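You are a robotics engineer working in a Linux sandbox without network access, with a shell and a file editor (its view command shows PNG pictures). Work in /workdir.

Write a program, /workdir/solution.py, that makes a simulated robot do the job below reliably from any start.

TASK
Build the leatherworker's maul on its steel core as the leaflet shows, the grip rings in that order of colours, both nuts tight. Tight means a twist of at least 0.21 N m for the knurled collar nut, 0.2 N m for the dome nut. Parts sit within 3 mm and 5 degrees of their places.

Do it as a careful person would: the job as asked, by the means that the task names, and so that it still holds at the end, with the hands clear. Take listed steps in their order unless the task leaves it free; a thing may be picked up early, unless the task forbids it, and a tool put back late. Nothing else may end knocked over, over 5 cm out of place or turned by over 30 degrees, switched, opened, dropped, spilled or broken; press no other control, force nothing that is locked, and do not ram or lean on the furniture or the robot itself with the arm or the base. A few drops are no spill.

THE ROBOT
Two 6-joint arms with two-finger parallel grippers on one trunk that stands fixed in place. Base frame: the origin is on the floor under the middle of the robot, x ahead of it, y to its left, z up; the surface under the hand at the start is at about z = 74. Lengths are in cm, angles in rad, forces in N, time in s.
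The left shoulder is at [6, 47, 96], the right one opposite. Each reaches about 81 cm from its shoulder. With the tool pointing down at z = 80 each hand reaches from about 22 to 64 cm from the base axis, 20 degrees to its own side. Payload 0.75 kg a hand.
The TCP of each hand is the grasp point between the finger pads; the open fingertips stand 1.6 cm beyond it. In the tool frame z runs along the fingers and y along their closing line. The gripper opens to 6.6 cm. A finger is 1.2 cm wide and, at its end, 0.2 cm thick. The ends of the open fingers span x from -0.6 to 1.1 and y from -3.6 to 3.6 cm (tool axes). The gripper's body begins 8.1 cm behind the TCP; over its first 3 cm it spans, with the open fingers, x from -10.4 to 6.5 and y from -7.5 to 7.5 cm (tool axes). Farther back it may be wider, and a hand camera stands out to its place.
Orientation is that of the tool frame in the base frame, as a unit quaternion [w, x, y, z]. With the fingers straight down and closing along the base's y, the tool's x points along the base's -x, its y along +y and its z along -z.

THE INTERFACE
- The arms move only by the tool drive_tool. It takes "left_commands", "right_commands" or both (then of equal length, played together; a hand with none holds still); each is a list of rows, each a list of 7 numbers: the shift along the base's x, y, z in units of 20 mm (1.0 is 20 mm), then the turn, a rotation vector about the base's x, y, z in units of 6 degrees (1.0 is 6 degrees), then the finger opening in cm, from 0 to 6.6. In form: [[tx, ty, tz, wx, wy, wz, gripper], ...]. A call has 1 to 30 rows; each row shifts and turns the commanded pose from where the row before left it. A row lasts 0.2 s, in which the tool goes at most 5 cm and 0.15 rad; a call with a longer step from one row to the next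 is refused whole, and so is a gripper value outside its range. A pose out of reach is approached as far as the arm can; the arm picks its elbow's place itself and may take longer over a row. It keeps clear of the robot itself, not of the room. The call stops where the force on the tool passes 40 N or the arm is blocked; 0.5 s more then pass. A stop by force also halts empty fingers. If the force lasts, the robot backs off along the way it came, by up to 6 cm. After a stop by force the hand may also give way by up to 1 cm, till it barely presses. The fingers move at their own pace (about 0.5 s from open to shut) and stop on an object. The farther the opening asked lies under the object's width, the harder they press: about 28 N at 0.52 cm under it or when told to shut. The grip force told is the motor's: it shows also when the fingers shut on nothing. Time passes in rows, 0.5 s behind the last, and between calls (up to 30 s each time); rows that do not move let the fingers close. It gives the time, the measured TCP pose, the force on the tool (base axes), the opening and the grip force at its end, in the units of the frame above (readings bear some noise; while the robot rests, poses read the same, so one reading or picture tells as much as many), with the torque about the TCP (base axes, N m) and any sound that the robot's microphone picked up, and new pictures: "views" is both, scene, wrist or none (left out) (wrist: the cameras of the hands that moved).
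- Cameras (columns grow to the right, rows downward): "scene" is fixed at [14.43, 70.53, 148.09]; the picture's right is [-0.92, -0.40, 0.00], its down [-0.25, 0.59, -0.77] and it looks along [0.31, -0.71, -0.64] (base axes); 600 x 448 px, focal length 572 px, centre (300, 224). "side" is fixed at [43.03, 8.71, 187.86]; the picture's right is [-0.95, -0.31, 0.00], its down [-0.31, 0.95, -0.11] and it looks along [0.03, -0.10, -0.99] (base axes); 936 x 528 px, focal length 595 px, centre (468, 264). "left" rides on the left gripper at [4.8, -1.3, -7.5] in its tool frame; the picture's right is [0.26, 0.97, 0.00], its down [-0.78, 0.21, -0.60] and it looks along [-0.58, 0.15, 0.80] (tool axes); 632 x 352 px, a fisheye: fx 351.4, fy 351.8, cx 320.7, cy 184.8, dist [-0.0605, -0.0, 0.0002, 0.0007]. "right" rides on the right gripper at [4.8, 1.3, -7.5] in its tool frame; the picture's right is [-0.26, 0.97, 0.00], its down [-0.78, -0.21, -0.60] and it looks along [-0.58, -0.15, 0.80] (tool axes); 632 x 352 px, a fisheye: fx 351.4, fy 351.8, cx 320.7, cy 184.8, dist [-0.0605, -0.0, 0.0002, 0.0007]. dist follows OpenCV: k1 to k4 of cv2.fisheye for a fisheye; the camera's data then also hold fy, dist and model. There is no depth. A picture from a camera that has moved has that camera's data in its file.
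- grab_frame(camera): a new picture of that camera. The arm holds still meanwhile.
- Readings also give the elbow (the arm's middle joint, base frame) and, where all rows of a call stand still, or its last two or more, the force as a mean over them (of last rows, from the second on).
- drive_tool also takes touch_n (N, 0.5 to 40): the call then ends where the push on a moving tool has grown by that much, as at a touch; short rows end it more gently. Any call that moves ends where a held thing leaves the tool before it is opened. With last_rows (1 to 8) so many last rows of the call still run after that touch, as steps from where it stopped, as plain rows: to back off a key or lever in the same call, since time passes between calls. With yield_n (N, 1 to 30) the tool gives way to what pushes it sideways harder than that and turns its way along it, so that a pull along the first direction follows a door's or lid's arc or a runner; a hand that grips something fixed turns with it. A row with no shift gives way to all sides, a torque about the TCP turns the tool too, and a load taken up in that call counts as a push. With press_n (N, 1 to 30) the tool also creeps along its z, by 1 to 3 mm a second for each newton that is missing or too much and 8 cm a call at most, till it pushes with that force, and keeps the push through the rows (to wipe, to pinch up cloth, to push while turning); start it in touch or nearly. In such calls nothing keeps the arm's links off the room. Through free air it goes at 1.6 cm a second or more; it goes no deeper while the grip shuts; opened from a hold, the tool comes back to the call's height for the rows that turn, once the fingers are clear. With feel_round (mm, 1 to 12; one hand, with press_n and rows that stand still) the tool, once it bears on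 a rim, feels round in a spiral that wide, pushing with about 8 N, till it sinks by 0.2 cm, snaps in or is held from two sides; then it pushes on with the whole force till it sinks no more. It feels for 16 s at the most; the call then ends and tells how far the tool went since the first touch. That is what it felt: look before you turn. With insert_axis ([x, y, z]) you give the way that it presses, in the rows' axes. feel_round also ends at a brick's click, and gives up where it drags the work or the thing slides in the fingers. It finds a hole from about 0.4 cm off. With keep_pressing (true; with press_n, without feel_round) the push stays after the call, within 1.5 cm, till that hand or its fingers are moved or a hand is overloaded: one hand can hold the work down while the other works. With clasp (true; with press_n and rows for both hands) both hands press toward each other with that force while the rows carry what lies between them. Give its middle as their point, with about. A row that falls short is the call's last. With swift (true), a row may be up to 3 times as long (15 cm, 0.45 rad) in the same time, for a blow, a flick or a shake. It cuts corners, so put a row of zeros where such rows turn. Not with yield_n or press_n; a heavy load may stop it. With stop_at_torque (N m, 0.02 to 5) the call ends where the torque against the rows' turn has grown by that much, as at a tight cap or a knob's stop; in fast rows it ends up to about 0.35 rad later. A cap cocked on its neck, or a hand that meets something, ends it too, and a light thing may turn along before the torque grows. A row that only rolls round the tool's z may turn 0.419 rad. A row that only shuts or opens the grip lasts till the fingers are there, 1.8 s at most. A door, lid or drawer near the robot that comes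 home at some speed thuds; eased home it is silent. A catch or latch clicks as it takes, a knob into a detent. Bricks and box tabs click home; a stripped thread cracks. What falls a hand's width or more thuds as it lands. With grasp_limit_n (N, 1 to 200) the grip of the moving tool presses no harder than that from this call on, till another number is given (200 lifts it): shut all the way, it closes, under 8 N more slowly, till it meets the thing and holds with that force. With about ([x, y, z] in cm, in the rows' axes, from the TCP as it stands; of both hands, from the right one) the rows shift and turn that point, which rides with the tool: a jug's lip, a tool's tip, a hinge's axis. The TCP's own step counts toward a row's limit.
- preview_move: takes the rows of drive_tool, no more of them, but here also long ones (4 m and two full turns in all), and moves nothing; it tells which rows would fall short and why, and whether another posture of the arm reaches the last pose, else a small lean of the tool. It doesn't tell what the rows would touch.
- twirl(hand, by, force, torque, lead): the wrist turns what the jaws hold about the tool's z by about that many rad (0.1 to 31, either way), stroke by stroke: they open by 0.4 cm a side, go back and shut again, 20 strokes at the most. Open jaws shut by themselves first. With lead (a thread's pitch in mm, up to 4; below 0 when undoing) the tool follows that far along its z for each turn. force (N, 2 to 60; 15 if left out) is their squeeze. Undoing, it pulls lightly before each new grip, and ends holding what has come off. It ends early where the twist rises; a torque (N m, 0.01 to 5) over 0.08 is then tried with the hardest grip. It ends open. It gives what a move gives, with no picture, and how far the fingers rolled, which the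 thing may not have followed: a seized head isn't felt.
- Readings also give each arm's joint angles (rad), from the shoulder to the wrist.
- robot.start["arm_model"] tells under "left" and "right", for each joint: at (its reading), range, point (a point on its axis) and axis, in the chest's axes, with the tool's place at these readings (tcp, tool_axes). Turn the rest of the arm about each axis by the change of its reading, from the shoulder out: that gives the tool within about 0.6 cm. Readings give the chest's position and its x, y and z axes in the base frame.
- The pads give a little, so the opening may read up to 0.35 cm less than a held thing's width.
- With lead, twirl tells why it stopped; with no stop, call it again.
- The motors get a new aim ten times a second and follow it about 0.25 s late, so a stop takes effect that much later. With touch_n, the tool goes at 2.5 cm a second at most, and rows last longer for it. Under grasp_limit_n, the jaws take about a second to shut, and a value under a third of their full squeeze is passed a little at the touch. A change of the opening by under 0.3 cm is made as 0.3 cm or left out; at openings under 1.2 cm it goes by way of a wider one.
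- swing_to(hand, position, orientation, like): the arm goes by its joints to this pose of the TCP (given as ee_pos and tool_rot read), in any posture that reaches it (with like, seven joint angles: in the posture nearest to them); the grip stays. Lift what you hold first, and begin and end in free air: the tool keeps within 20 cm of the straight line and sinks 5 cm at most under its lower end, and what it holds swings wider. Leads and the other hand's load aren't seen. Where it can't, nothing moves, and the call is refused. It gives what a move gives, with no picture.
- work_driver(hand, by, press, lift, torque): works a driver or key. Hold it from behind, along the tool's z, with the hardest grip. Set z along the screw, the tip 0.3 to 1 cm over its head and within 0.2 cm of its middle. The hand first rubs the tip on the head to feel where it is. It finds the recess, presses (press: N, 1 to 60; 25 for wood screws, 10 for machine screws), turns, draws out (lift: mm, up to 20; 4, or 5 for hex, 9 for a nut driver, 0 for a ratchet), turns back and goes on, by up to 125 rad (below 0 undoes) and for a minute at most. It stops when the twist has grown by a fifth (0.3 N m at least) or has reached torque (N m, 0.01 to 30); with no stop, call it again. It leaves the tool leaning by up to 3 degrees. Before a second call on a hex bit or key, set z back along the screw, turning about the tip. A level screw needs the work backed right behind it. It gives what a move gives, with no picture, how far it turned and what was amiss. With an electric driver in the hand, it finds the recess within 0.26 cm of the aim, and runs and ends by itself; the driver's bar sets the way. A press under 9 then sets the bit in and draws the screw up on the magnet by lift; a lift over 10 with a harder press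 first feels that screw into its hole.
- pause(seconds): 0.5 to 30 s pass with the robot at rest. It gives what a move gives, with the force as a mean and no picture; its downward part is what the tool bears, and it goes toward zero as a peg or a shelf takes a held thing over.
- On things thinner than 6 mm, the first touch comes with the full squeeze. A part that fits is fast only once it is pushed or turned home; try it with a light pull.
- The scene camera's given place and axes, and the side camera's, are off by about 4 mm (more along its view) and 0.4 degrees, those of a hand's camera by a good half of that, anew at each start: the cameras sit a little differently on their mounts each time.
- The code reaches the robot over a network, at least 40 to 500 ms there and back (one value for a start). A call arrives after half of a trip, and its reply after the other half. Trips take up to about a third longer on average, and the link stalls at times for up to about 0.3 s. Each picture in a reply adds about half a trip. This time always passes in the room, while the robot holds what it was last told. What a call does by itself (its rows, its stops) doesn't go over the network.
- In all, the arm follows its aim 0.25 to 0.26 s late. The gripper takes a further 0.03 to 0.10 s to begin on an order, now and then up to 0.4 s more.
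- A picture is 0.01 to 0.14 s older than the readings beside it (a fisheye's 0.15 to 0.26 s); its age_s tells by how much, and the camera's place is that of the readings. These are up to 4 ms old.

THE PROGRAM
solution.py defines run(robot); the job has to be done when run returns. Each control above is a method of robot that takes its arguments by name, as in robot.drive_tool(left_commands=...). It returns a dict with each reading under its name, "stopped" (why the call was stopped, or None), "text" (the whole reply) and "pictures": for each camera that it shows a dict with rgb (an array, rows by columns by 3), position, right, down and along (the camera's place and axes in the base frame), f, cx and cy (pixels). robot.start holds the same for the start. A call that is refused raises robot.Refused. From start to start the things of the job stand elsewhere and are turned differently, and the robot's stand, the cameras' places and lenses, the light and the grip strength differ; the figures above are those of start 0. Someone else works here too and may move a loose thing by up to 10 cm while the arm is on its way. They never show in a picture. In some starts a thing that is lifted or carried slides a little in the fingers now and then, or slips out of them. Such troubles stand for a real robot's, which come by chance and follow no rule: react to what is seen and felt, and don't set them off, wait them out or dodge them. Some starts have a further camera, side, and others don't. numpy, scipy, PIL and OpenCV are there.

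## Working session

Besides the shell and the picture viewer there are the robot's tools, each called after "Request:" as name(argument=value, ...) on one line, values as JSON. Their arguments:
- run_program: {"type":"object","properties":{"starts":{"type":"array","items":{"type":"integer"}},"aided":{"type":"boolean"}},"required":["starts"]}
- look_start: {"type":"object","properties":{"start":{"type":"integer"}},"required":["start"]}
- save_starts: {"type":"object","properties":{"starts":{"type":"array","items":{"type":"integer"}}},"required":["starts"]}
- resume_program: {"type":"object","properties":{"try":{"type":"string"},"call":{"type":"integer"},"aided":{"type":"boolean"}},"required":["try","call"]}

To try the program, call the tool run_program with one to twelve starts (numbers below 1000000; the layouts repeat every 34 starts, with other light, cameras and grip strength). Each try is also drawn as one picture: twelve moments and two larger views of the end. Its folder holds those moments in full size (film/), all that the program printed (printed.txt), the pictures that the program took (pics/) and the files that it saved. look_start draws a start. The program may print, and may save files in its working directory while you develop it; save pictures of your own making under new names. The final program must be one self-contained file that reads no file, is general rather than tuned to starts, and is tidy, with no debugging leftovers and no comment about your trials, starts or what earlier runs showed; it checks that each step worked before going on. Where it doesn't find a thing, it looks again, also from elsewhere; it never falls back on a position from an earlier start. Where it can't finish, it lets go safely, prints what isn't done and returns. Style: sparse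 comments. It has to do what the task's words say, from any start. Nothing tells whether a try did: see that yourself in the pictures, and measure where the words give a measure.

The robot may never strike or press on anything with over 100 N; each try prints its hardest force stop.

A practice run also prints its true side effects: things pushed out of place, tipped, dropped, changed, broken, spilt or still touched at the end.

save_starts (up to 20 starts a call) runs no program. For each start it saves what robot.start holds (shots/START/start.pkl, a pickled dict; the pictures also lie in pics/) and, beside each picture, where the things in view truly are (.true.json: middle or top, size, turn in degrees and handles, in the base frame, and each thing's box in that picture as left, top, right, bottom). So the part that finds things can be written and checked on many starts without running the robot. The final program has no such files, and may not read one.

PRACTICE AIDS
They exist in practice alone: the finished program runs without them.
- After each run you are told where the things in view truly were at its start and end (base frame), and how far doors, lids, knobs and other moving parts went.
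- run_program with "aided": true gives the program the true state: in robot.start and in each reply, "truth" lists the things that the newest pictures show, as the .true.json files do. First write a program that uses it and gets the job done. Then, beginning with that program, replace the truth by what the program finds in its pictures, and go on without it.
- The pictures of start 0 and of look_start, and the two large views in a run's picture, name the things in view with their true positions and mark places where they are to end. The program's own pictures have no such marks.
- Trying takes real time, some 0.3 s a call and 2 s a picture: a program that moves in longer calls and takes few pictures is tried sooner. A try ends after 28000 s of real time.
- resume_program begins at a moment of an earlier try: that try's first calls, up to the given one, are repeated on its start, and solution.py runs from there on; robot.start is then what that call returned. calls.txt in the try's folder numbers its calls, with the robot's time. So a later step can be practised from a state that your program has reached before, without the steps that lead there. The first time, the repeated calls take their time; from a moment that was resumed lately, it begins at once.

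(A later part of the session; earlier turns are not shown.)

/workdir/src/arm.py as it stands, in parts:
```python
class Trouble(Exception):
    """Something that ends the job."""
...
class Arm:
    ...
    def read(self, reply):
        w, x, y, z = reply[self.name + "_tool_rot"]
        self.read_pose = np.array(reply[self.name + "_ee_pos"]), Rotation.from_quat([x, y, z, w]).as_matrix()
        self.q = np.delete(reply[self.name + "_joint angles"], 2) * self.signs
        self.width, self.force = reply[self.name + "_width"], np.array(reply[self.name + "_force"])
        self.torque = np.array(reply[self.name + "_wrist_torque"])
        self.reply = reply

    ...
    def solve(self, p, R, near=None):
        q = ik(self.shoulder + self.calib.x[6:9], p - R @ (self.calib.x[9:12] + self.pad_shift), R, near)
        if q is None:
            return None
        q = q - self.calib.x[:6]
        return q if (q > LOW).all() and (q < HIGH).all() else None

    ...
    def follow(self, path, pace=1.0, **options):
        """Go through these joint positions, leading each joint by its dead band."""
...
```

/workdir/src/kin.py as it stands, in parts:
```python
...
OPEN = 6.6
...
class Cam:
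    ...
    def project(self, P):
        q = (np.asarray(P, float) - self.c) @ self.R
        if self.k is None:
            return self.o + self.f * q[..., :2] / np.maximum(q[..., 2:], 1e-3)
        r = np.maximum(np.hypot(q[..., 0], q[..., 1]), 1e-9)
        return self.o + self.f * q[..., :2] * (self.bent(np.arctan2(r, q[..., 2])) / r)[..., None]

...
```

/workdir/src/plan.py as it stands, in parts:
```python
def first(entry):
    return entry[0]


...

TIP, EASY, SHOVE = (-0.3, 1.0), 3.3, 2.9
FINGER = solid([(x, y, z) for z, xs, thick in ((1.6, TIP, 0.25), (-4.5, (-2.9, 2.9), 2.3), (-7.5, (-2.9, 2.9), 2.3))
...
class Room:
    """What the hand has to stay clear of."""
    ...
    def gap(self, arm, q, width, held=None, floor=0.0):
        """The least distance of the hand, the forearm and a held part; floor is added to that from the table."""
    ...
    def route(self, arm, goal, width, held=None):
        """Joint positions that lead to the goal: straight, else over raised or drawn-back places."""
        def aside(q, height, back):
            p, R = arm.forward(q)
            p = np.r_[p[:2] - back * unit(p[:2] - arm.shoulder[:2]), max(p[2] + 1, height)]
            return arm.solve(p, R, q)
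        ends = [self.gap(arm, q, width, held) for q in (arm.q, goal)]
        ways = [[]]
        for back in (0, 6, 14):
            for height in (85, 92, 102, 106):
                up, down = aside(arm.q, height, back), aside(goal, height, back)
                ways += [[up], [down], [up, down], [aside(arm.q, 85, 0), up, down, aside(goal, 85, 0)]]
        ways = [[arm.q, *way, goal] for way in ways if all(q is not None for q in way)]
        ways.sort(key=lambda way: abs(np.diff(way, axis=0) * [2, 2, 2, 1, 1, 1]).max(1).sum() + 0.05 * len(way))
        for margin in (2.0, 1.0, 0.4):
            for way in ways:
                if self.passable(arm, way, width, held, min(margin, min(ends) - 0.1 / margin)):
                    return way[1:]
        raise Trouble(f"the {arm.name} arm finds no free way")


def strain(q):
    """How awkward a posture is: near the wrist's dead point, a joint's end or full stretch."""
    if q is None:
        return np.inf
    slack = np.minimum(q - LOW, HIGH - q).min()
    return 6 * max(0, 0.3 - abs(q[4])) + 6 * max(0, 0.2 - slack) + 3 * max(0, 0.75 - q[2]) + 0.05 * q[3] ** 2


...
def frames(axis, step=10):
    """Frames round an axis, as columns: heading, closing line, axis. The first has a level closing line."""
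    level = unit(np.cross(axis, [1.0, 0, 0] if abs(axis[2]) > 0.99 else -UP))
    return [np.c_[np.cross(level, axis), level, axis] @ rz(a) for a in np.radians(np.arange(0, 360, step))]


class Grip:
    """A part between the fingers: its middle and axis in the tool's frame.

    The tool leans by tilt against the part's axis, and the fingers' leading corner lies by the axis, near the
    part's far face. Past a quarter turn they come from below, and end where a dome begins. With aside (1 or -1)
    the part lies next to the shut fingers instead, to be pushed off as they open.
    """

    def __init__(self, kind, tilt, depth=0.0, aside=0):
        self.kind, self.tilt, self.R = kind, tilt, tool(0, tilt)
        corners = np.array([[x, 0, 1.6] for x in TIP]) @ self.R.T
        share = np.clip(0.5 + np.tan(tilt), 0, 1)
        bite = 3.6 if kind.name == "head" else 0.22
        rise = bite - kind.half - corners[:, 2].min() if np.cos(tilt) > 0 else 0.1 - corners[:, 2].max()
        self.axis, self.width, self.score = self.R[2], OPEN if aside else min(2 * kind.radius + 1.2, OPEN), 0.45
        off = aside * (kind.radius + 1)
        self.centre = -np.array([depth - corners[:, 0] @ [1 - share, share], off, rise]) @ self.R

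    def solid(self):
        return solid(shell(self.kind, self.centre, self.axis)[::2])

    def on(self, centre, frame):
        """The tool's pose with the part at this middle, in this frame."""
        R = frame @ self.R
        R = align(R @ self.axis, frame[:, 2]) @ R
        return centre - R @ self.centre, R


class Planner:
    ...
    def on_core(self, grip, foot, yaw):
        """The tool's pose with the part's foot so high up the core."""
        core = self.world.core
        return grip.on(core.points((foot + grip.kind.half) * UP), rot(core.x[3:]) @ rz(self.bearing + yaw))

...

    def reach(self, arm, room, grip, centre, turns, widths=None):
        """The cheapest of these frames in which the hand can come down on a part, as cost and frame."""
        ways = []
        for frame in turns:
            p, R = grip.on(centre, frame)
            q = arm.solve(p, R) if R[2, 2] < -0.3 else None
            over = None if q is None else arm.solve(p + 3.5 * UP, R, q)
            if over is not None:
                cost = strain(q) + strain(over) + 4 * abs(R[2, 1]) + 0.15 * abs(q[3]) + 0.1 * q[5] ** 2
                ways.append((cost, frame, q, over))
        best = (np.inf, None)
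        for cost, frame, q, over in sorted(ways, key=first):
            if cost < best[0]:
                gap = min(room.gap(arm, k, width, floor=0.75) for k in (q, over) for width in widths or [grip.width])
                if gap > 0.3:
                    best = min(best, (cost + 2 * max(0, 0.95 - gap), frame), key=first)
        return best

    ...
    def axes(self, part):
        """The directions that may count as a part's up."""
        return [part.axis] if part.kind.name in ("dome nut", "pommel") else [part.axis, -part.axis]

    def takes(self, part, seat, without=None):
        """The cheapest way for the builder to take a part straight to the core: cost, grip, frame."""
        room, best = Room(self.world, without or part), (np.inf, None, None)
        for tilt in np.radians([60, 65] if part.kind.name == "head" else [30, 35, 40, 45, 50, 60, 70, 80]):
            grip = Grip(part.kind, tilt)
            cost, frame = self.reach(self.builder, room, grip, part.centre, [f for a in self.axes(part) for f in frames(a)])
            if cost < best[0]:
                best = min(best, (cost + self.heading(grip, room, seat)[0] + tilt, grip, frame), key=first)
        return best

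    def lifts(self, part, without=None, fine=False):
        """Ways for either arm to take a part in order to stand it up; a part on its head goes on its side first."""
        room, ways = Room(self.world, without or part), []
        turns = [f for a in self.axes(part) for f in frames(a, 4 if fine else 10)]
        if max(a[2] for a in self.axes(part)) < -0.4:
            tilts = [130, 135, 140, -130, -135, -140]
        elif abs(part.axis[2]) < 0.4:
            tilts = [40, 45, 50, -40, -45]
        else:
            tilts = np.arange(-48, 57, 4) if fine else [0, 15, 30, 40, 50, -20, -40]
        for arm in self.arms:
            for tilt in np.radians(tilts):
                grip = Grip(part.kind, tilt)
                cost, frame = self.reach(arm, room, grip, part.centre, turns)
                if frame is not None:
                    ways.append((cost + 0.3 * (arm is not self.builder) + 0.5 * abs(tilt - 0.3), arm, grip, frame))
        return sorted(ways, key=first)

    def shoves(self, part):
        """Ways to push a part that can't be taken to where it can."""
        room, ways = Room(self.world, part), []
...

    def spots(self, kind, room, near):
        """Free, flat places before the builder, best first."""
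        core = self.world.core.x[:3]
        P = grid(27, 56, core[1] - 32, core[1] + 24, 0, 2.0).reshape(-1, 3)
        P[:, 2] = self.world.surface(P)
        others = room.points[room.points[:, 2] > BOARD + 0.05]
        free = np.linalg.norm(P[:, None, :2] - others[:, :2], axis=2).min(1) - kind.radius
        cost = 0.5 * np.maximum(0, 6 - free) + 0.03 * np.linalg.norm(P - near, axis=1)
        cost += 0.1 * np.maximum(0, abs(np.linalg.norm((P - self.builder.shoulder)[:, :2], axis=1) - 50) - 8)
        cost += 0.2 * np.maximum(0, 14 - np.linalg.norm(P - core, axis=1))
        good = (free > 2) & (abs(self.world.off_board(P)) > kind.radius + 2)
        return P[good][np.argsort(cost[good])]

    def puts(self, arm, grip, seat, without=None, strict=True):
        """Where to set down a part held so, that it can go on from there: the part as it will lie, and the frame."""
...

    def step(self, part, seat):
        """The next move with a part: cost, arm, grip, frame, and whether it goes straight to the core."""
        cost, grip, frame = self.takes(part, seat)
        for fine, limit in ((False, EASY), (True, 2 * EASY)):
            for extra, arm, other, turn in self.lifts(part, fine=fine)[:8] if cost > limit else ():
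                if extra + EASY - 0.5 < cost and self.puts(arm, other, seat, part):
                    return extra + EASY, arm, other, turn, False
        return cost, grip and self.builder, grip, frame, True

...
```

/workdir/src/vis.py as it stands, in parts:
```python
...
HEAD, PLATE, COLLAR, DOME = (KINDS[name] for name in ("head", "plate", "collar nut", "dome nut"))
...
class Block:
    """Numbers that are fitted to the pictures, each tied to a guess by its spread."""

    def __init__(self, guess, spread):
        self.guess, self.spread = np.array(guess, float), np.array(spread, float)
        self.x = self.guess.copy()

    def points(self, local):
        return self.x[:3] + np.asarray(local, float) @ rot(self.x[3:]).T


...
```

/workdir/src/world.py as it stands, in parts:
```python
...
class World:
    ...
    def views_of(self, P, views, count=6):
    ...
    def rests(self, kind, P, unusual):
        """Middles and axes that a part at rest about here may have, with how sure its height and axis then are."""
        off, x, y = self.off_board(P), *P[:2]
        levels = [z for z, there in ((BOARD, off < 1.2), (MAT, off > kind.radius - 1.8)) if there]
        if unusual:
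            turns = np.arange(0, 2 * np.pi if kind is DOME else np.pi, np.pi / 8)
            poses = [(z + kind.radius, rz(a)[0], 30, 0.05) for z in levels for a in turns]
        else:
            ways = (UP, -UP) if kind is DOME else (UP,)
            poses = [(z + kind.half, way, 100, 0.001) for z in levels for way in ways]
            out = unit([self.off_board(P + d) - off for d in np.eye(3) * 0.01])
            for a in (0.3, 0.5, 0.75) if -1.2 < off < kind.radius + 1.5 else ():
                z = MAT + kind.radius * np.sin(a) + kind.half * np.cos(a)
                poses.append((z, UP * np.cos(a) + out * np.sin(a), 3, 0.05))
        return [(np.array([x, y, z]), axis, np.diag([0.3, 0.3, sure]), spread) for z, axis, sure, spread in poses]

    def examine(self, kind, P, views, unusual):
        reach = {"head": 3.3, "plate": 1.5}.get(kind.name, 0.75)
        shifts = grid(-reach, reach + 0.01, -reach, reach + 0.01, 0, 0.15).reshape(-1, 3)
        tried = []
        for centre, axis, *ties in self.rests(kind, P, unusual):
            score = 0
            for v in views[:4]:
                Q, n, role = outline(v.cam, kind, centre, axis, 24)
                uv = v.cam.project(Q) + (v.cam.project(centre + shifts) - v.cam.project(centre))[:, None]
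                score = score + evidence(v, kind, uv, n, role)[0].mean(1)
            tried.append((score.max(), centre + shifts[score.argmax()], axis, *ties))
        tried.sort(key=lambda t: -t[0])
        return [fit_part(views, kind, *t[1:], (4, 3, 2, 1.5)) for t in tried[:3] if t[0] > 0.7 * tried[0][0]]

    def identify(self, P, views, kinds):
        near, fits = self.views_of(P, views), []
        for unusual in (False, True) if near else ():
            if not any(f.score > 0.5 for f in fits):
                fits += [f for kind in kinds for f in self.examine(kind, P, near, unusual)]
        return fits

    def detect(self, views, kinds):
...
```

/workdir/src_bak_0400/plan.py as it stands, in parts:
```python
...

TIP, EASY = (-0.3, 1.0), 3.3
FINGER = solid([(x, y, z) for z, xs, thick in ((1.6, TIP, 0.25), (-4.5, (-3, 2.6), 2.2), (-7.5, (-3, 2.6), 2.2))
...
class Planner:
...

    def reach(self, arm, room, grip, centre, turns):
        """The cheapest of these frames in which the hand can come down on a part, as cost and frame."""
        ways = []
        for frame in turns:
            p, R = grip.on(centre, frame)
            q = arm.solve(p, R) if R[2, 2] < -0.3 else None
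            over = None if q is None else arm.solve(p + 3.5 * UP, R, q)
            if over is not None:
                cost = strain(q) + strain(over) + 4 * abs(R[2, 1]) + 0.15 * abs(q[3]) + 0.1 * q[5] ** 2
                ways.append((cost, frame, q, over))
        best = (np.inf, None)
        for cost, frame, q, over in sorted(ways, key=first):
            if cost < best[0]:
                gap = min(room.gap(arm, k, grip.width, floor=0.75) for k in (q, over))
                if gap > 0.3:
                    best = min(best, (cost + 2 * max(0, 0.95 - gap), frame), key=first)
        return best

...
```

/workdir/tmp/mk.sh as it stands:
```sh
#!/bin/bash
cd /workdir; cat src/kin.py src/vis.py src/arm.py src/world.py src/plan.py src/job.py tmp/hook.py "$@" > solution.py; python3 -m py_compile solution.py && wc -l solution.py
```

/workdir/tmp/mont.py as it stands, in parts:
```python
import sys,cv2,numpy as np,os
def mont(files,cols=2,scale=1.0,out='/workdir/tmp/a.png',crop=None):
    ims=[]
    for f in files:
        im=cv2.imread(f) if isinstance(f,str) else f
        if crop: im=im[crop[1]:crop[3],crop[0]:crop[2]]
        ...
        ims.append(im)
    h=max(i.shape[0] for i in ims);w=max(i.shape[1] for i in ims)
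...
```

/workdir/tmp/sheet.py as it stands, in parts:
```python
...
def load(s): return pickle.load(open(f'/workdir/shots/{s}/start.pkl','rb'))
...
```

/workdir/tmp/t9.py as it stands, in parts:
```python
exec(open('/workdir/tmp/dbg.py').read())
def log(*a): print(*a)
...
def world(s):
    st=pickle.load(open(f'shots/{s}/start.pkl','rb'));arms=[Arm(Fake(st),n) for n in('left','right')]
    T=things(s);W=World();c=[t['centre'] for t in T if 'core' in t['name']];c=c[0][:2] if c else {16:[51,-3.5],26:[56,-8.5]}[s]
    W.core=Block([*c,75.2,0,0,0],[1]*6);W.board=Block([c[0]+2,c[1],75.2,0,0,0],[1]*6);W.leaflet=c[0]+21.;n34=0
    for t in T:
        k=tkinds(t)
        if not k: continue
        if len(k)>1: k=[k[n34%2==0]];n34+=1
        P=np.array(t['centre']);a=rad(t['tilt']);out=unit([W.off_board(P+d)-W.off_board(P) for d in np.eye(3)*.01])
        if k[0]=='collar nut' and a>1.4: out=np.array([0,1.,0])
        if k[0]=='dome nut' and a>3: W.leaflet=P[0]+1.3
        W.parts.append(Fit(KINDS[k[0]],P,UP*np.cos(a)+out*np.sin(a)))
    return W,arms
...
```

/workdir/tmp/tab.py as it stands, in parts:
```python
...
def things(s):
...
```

```bash
cd /workdir; cat > tmp/v2.py <<'E'
exec(open('/workdir/tmp/dbg.py').read())
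ims=[]
for s in [0,900001, 900002, 900003, 777777, 123456, 54321, 4242, 999, 345, 100,7]:
    st=pickle.load(open(f'shots/{s}/start.pkl','rb'));T=things(s%34);c=[t['centre'] for t in T if 'core' in t['name']];c=c[0] if c else [51,-3.5]
    pic=st['pictures']['scene'];cam=Cam(pic)
    y,h=np.meshgrid(np.linspace(c[1]+25,c[1]-35,600),np.linspace(26,-2,280))
    P=np.dstack([c[0]+21+.42*h,y,74+.91*h])
    im=cv2.remap(pic['rgb'][:,:,::-1],cam.project(P).astype(np.float32),None,cv2.INTER_CUBIC);cv2.putText(im,str(s),(3,15),0,.6,(0,255,255),1);ims.append(im)
mont(ims,3,1)
E
python3 tmp/v2.py
```

```text
(no output)
```

View /workdir/tmp/a.png

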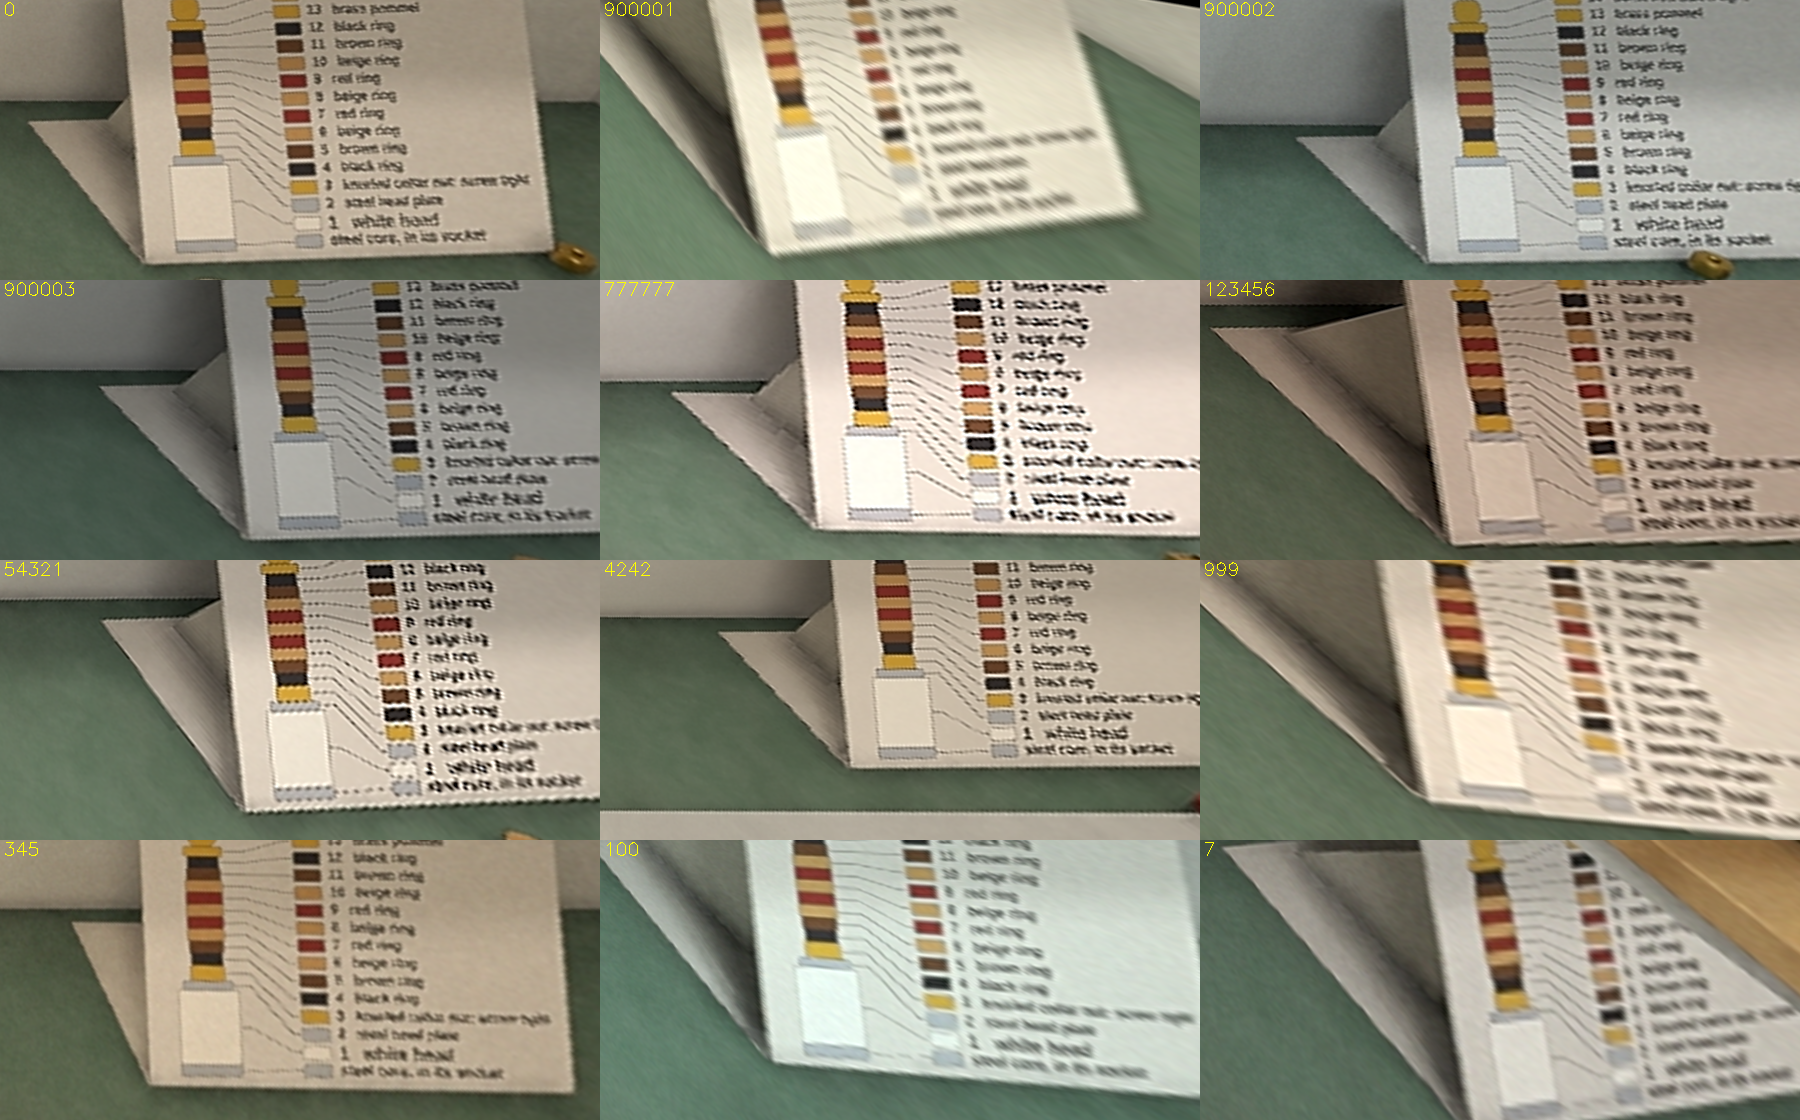

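```bash
cd /workdir; python3 - <<'E'
s=open('src/plan.py').read()
s=s.replace(''' With aside (1 or -1)
    the part lies next to the shut fingers instead, to be pushed off as they open.
''',''' With aside (1 or -1)
    the part lies by one finger of the wide open hand, which draws it to the middle as it shuts.
''')
s=s.replace("off = aside * (kind.radius + 1)","off = aside * (OPEN / 2 - kind.radius - 0.45)")
s=s.replace("TIP, EASY, SHOVE = (-0.3, 1.0), 3.3, 2.9","TIP, EASY = (-0.3, 1.0), 3.3")
s=s.replace('''bite = 3.6 if kind.name == "head" else 0.22''','''bite = {HEAD: 3.6, DOME: 0.16}.get(kind, 0.22)''')
s=s.replace('''    def reach(self, arm, room, grip, centre, turns, widths=None):''','''    def reach(self, arm, room, grip, centre, turns):''')
s=s.replace('''                gap = min(room.gap(arm, k, width, floor=0.75) for k in (q, over) for width in widths or [grip.width])
                if gap > 0.3:
                    best = min(best, (cost + 2 * max(0, 0.95 - gap), frame), key=first)
''','''                gap = min(room.gap(arm, k, grip.width, floor=0.75) for k in (q, over))
                if gap > 0:
                    best = min(best, (cost + 2 * max(0, 0.95 - gap) + 15 * max(0, 0.45 - gap), frame), key=first)
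''')
s=s.replace('''return [part.axis] if part.kind.name in ("dome nut", "pommel") else [part.axis, -part.axis]''','''return [part.axis] if part.kind is DOME else [part.axis, -part.axis]''')
s=s.replace('''        for tilt in np.radians([60, 65] if part.kind.name == "head" else [30, 35, 40, 45, 50, 60, 70, 80]):
''','''        if part.kind is DOME and part.axis[2] < 0.97:
            return best
        for tilt in np.radians([60, 65] if part.kind is HEAD else [30, 35, 40, 45, 50, 60, 70, 80]):
''')
a=s.index('    def lifts(');b=s.index('    def spots(')
s=s[:a]+'''    def lifts(self, part, without=None, fine=False):
        """Ways for either arm to take a part in order to stand it up; a part on its head goes on its side first."""
        room, ways = Room(self.world, without or part), []
        turns = [f for a in self.axes(part) for f in frames(a, 3 if fine else 10)]
        if max(a[2] for a in self.axes(part)) < -0.4:
            tilts = [130, 135, 140, -130, -135, -140]
        elif abs(part.axis[2]) < 0.4:
            tilts = [40, 45, 50, -40, -45]
        else:
            tilts = np.arange(-47.5, 56, 2.5) if fine else [0, 15, 30, 40, 50, -20, -40]
        for arm, tilt in product(self.arms, np.radians(tilts)):
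            for depth, aside in product((0, 0.6, 1.2), (-1, 0, 1)) if fine else [(0, 0)]:
                grip = Grip(part.kind, tilt, depth * np.sign(np.sin(2 * tilt)), aside)
                cost, frame = self.reach(arm, room, grip, part.centre, turns)
                if frame is not None:
                    cost += 0.3 * (arm is not self.builder) + 0.5 * abs(tilt - 0.3) + 0.5 * abs(aside) + depth
                    ways.append((cost, arm, grip, frame))
        return sorted(ways, key=first)

'''+s[b:]
a=s.index('    def step(')
s=s[:a]+'''    def step(self, part, seat, direct=True):
        """The next move with a part: cost, arm, grip, frame, and whether it goes straight to the core."""
        cost, grip, frame = self.takes(part, seat) if direct else (np.inf, None, None)
        best = cost, grip and self.builder, grip, frame, True
        for fine, limit in ((False, EASY), (True, 2 * EASY)):
            for cost, arm, grip, frame in self.lifts(part, fine=fine)[:8] if best[0] > limit else ():
                if cost + EASY - 0.5 < best[0] and self.puts(arm, grip, seat, part):
                    best = cost + EASY, arm, grip, frame, False
                    break
        return best

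    def arc(self, grip, foot, yaws, near=None, pitch=0.0):
        """Joint positions that carry the fingers round a nut on the core, as far as the arm can follow."""
        path = []
        for yaw in yaws:
            near = self.builder.solve(*self.on_core(grip, foot + pitch * (yaw - yaws[0]) / (2 * np.pi), yaw), near)
            if near is None:
                break
            path.append(near)
        return path

    def sweep(self, kind, foot, seat):
        """The grip and the headings, clockwise, that give a nut's longest clear stroke, and the first posture."""
        arm, room, best = self.builder, Room(self.world), (0, None, [], None)
        for tilt in np.radians(np.arange(25, 81, 5)):
            grip, halves = Grip(kind, tilt, 0.43 * np.sin(tilt)), []
            for way in (1, -1):
                yaws, half = way * np.radians(np.arange(0, 76, 7.5)), []
                for yaw, high, low in zip(yaws, self.arc(grip, foot, yaws), self.arc(grip, seat, yaws)):
                    jump = abs(low - half[-1][1]).max() if half else 0
                    if max(strain(high), strain(low)) > 0.5 or jump > 0.42 or room.gap(arm, low, grip.width) < 0.02:
                        break
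                    half.append((yaw, low))
                halves.append(half)
            stroke = halves[0][::-1] + halves[1][1:]
            if len(stroke) >= 5:
                best = max(best, (len(stroke) + tilt, grip, np.array([yaw for yaw, _ in stroke]), stroke[0][1]), key=first)
        if not best[1]:
            raise Trouble(f"there is no room to turn the {kind.name}")
        return best[1:]
'''
s=s.replace("for back in (0, 6, 14):","for back in (0, -1.5, 6, 14):")
open('src/plan.py','w').write(s)

s=open('src/world.py').read()
s=s.replace('''        near, fits = self.views_of(P, views), []
        for unusual in (False, True) if near else ():
            if not any(f.score > 0.5 for f in fits):
                fits += [f for kind in kinds for f in self.examine(kind, P, near, unusual)]
        return fits
''','''        """Fits of these kinds about a place; a part counts as lying on its side only if that fits clearly better."""
        near = self.views_of(P, views)
        fits = [f for kind in kinds if near for f in self.examine(kind, P, near, False)]
        best = max([f.score for f in fits], default=1)
        if best < 0.5:
            fits += [f for kind in kinds for f in self.examine(kind, P, near, True) if f.score > 1.15 * best]
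        return fits
''')
s=s.replace('''reach = {"head": 3.3, "plate": 1.5}.get(kind.name, 0.75)''','''reach = {HEAD: 3.3, PLATE: 1.5}.get(kind, 0.75)''')
s=s.replace('''            for a in (0.3, 0.5, 0.75) if -1.2 < off < kind.radius + 1.5 else ():''','''            for a in (0.3, 0.5, 0.75) if -1.2 < off < kind.radius + 1.5 and kind is not DOME else ():''')
open('src/world.py','w').write(s)
E
python3 - <<'E'
import sys;sys.path.insert(0,'/workdir/tmp')
import os;os.chdir('/workdir')
from tab import things
for s in range(34):
    o=[(t['name'].split()[-1] if 'dome' not in t['name'] else 'dome',t['tilt'],t['centre'][2]) for t in things(s) if 3<t.get('tilt',0) and 'leaf' not in t['name']]
    if o: print(s,o)
E
```

```text
0 [('pommel', 39, 75.3), ('dome', 180, 75.0)]
1 [('plate', 31, 75.5), ('ring', 36, 75.4), ('ring', 24, 75.2)]
2 [('ring', 46, 75.4)]
3 [('ring', 43, 75.5)]
4 [('head', 90, 76.8), ('ring', 30, 75.3), ('ring', 39, 75.5)]
6 [('plate', 29, 75.4)]
8 [('ring', 44, 75.4), ('nut', 42, 75.5)]
9 [('ring', 42, 75.4), ('ring', 39, 75.5), ('ring', 40, 75.4)]
12 [('ring', 40, 75.5)]
13 [('ring', 27, 75.2)]
14 [('ring', 32, 75.3)]
15 [('ring', 40, 75.5), ('ring', 36, 75.3)]
16 [('plate', 25, 75.3), ('nut', 90, 75.6)]
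17 [('ring', 39, 75.5), ('ring', 24, 75.1), ('ring', 39, 75.3), ('pommel', 33, 75.2)]
18 [('plate', 27, 75.4), ('ring', 39, 75.5)]
19 [('ring', 39, 75.5), ('nut', 25, 75.3)]
20 [('ring', 35, 75.3)]
22 [('plate', 30, 75.5), ('ring', 24, 75.1), ('pommel', 45, 75.4), ('dome', 180, 75.0)]
23 [('plate', 24, 75.3), ('ring', 23, 75.1), ('ring', 37, 75.4), ('nut', 90, 75.6)]
24 [('head', 90, 76.8), ('ring', 36, 75.3), ('dome', 180, 75.0)]
25 [('ring', 41, 75.5)]
26 [('head', 90, 76.8), ('ring', 37, 75.4)]
27 [('head', 90, 76.8), ('ring', 39, 75.5), ('nut', 34, 75.4)]
28 [('plate', 29, 75.4), ('ring', 44, 75.4), ('ring', 22, 75.1)]
29 [('head', 90, 76.8)]
30 [('ring', 41, 75.5)]
32 [('ring', 42, 75.5)]
33 [('ring', 45, 75.5)]
```

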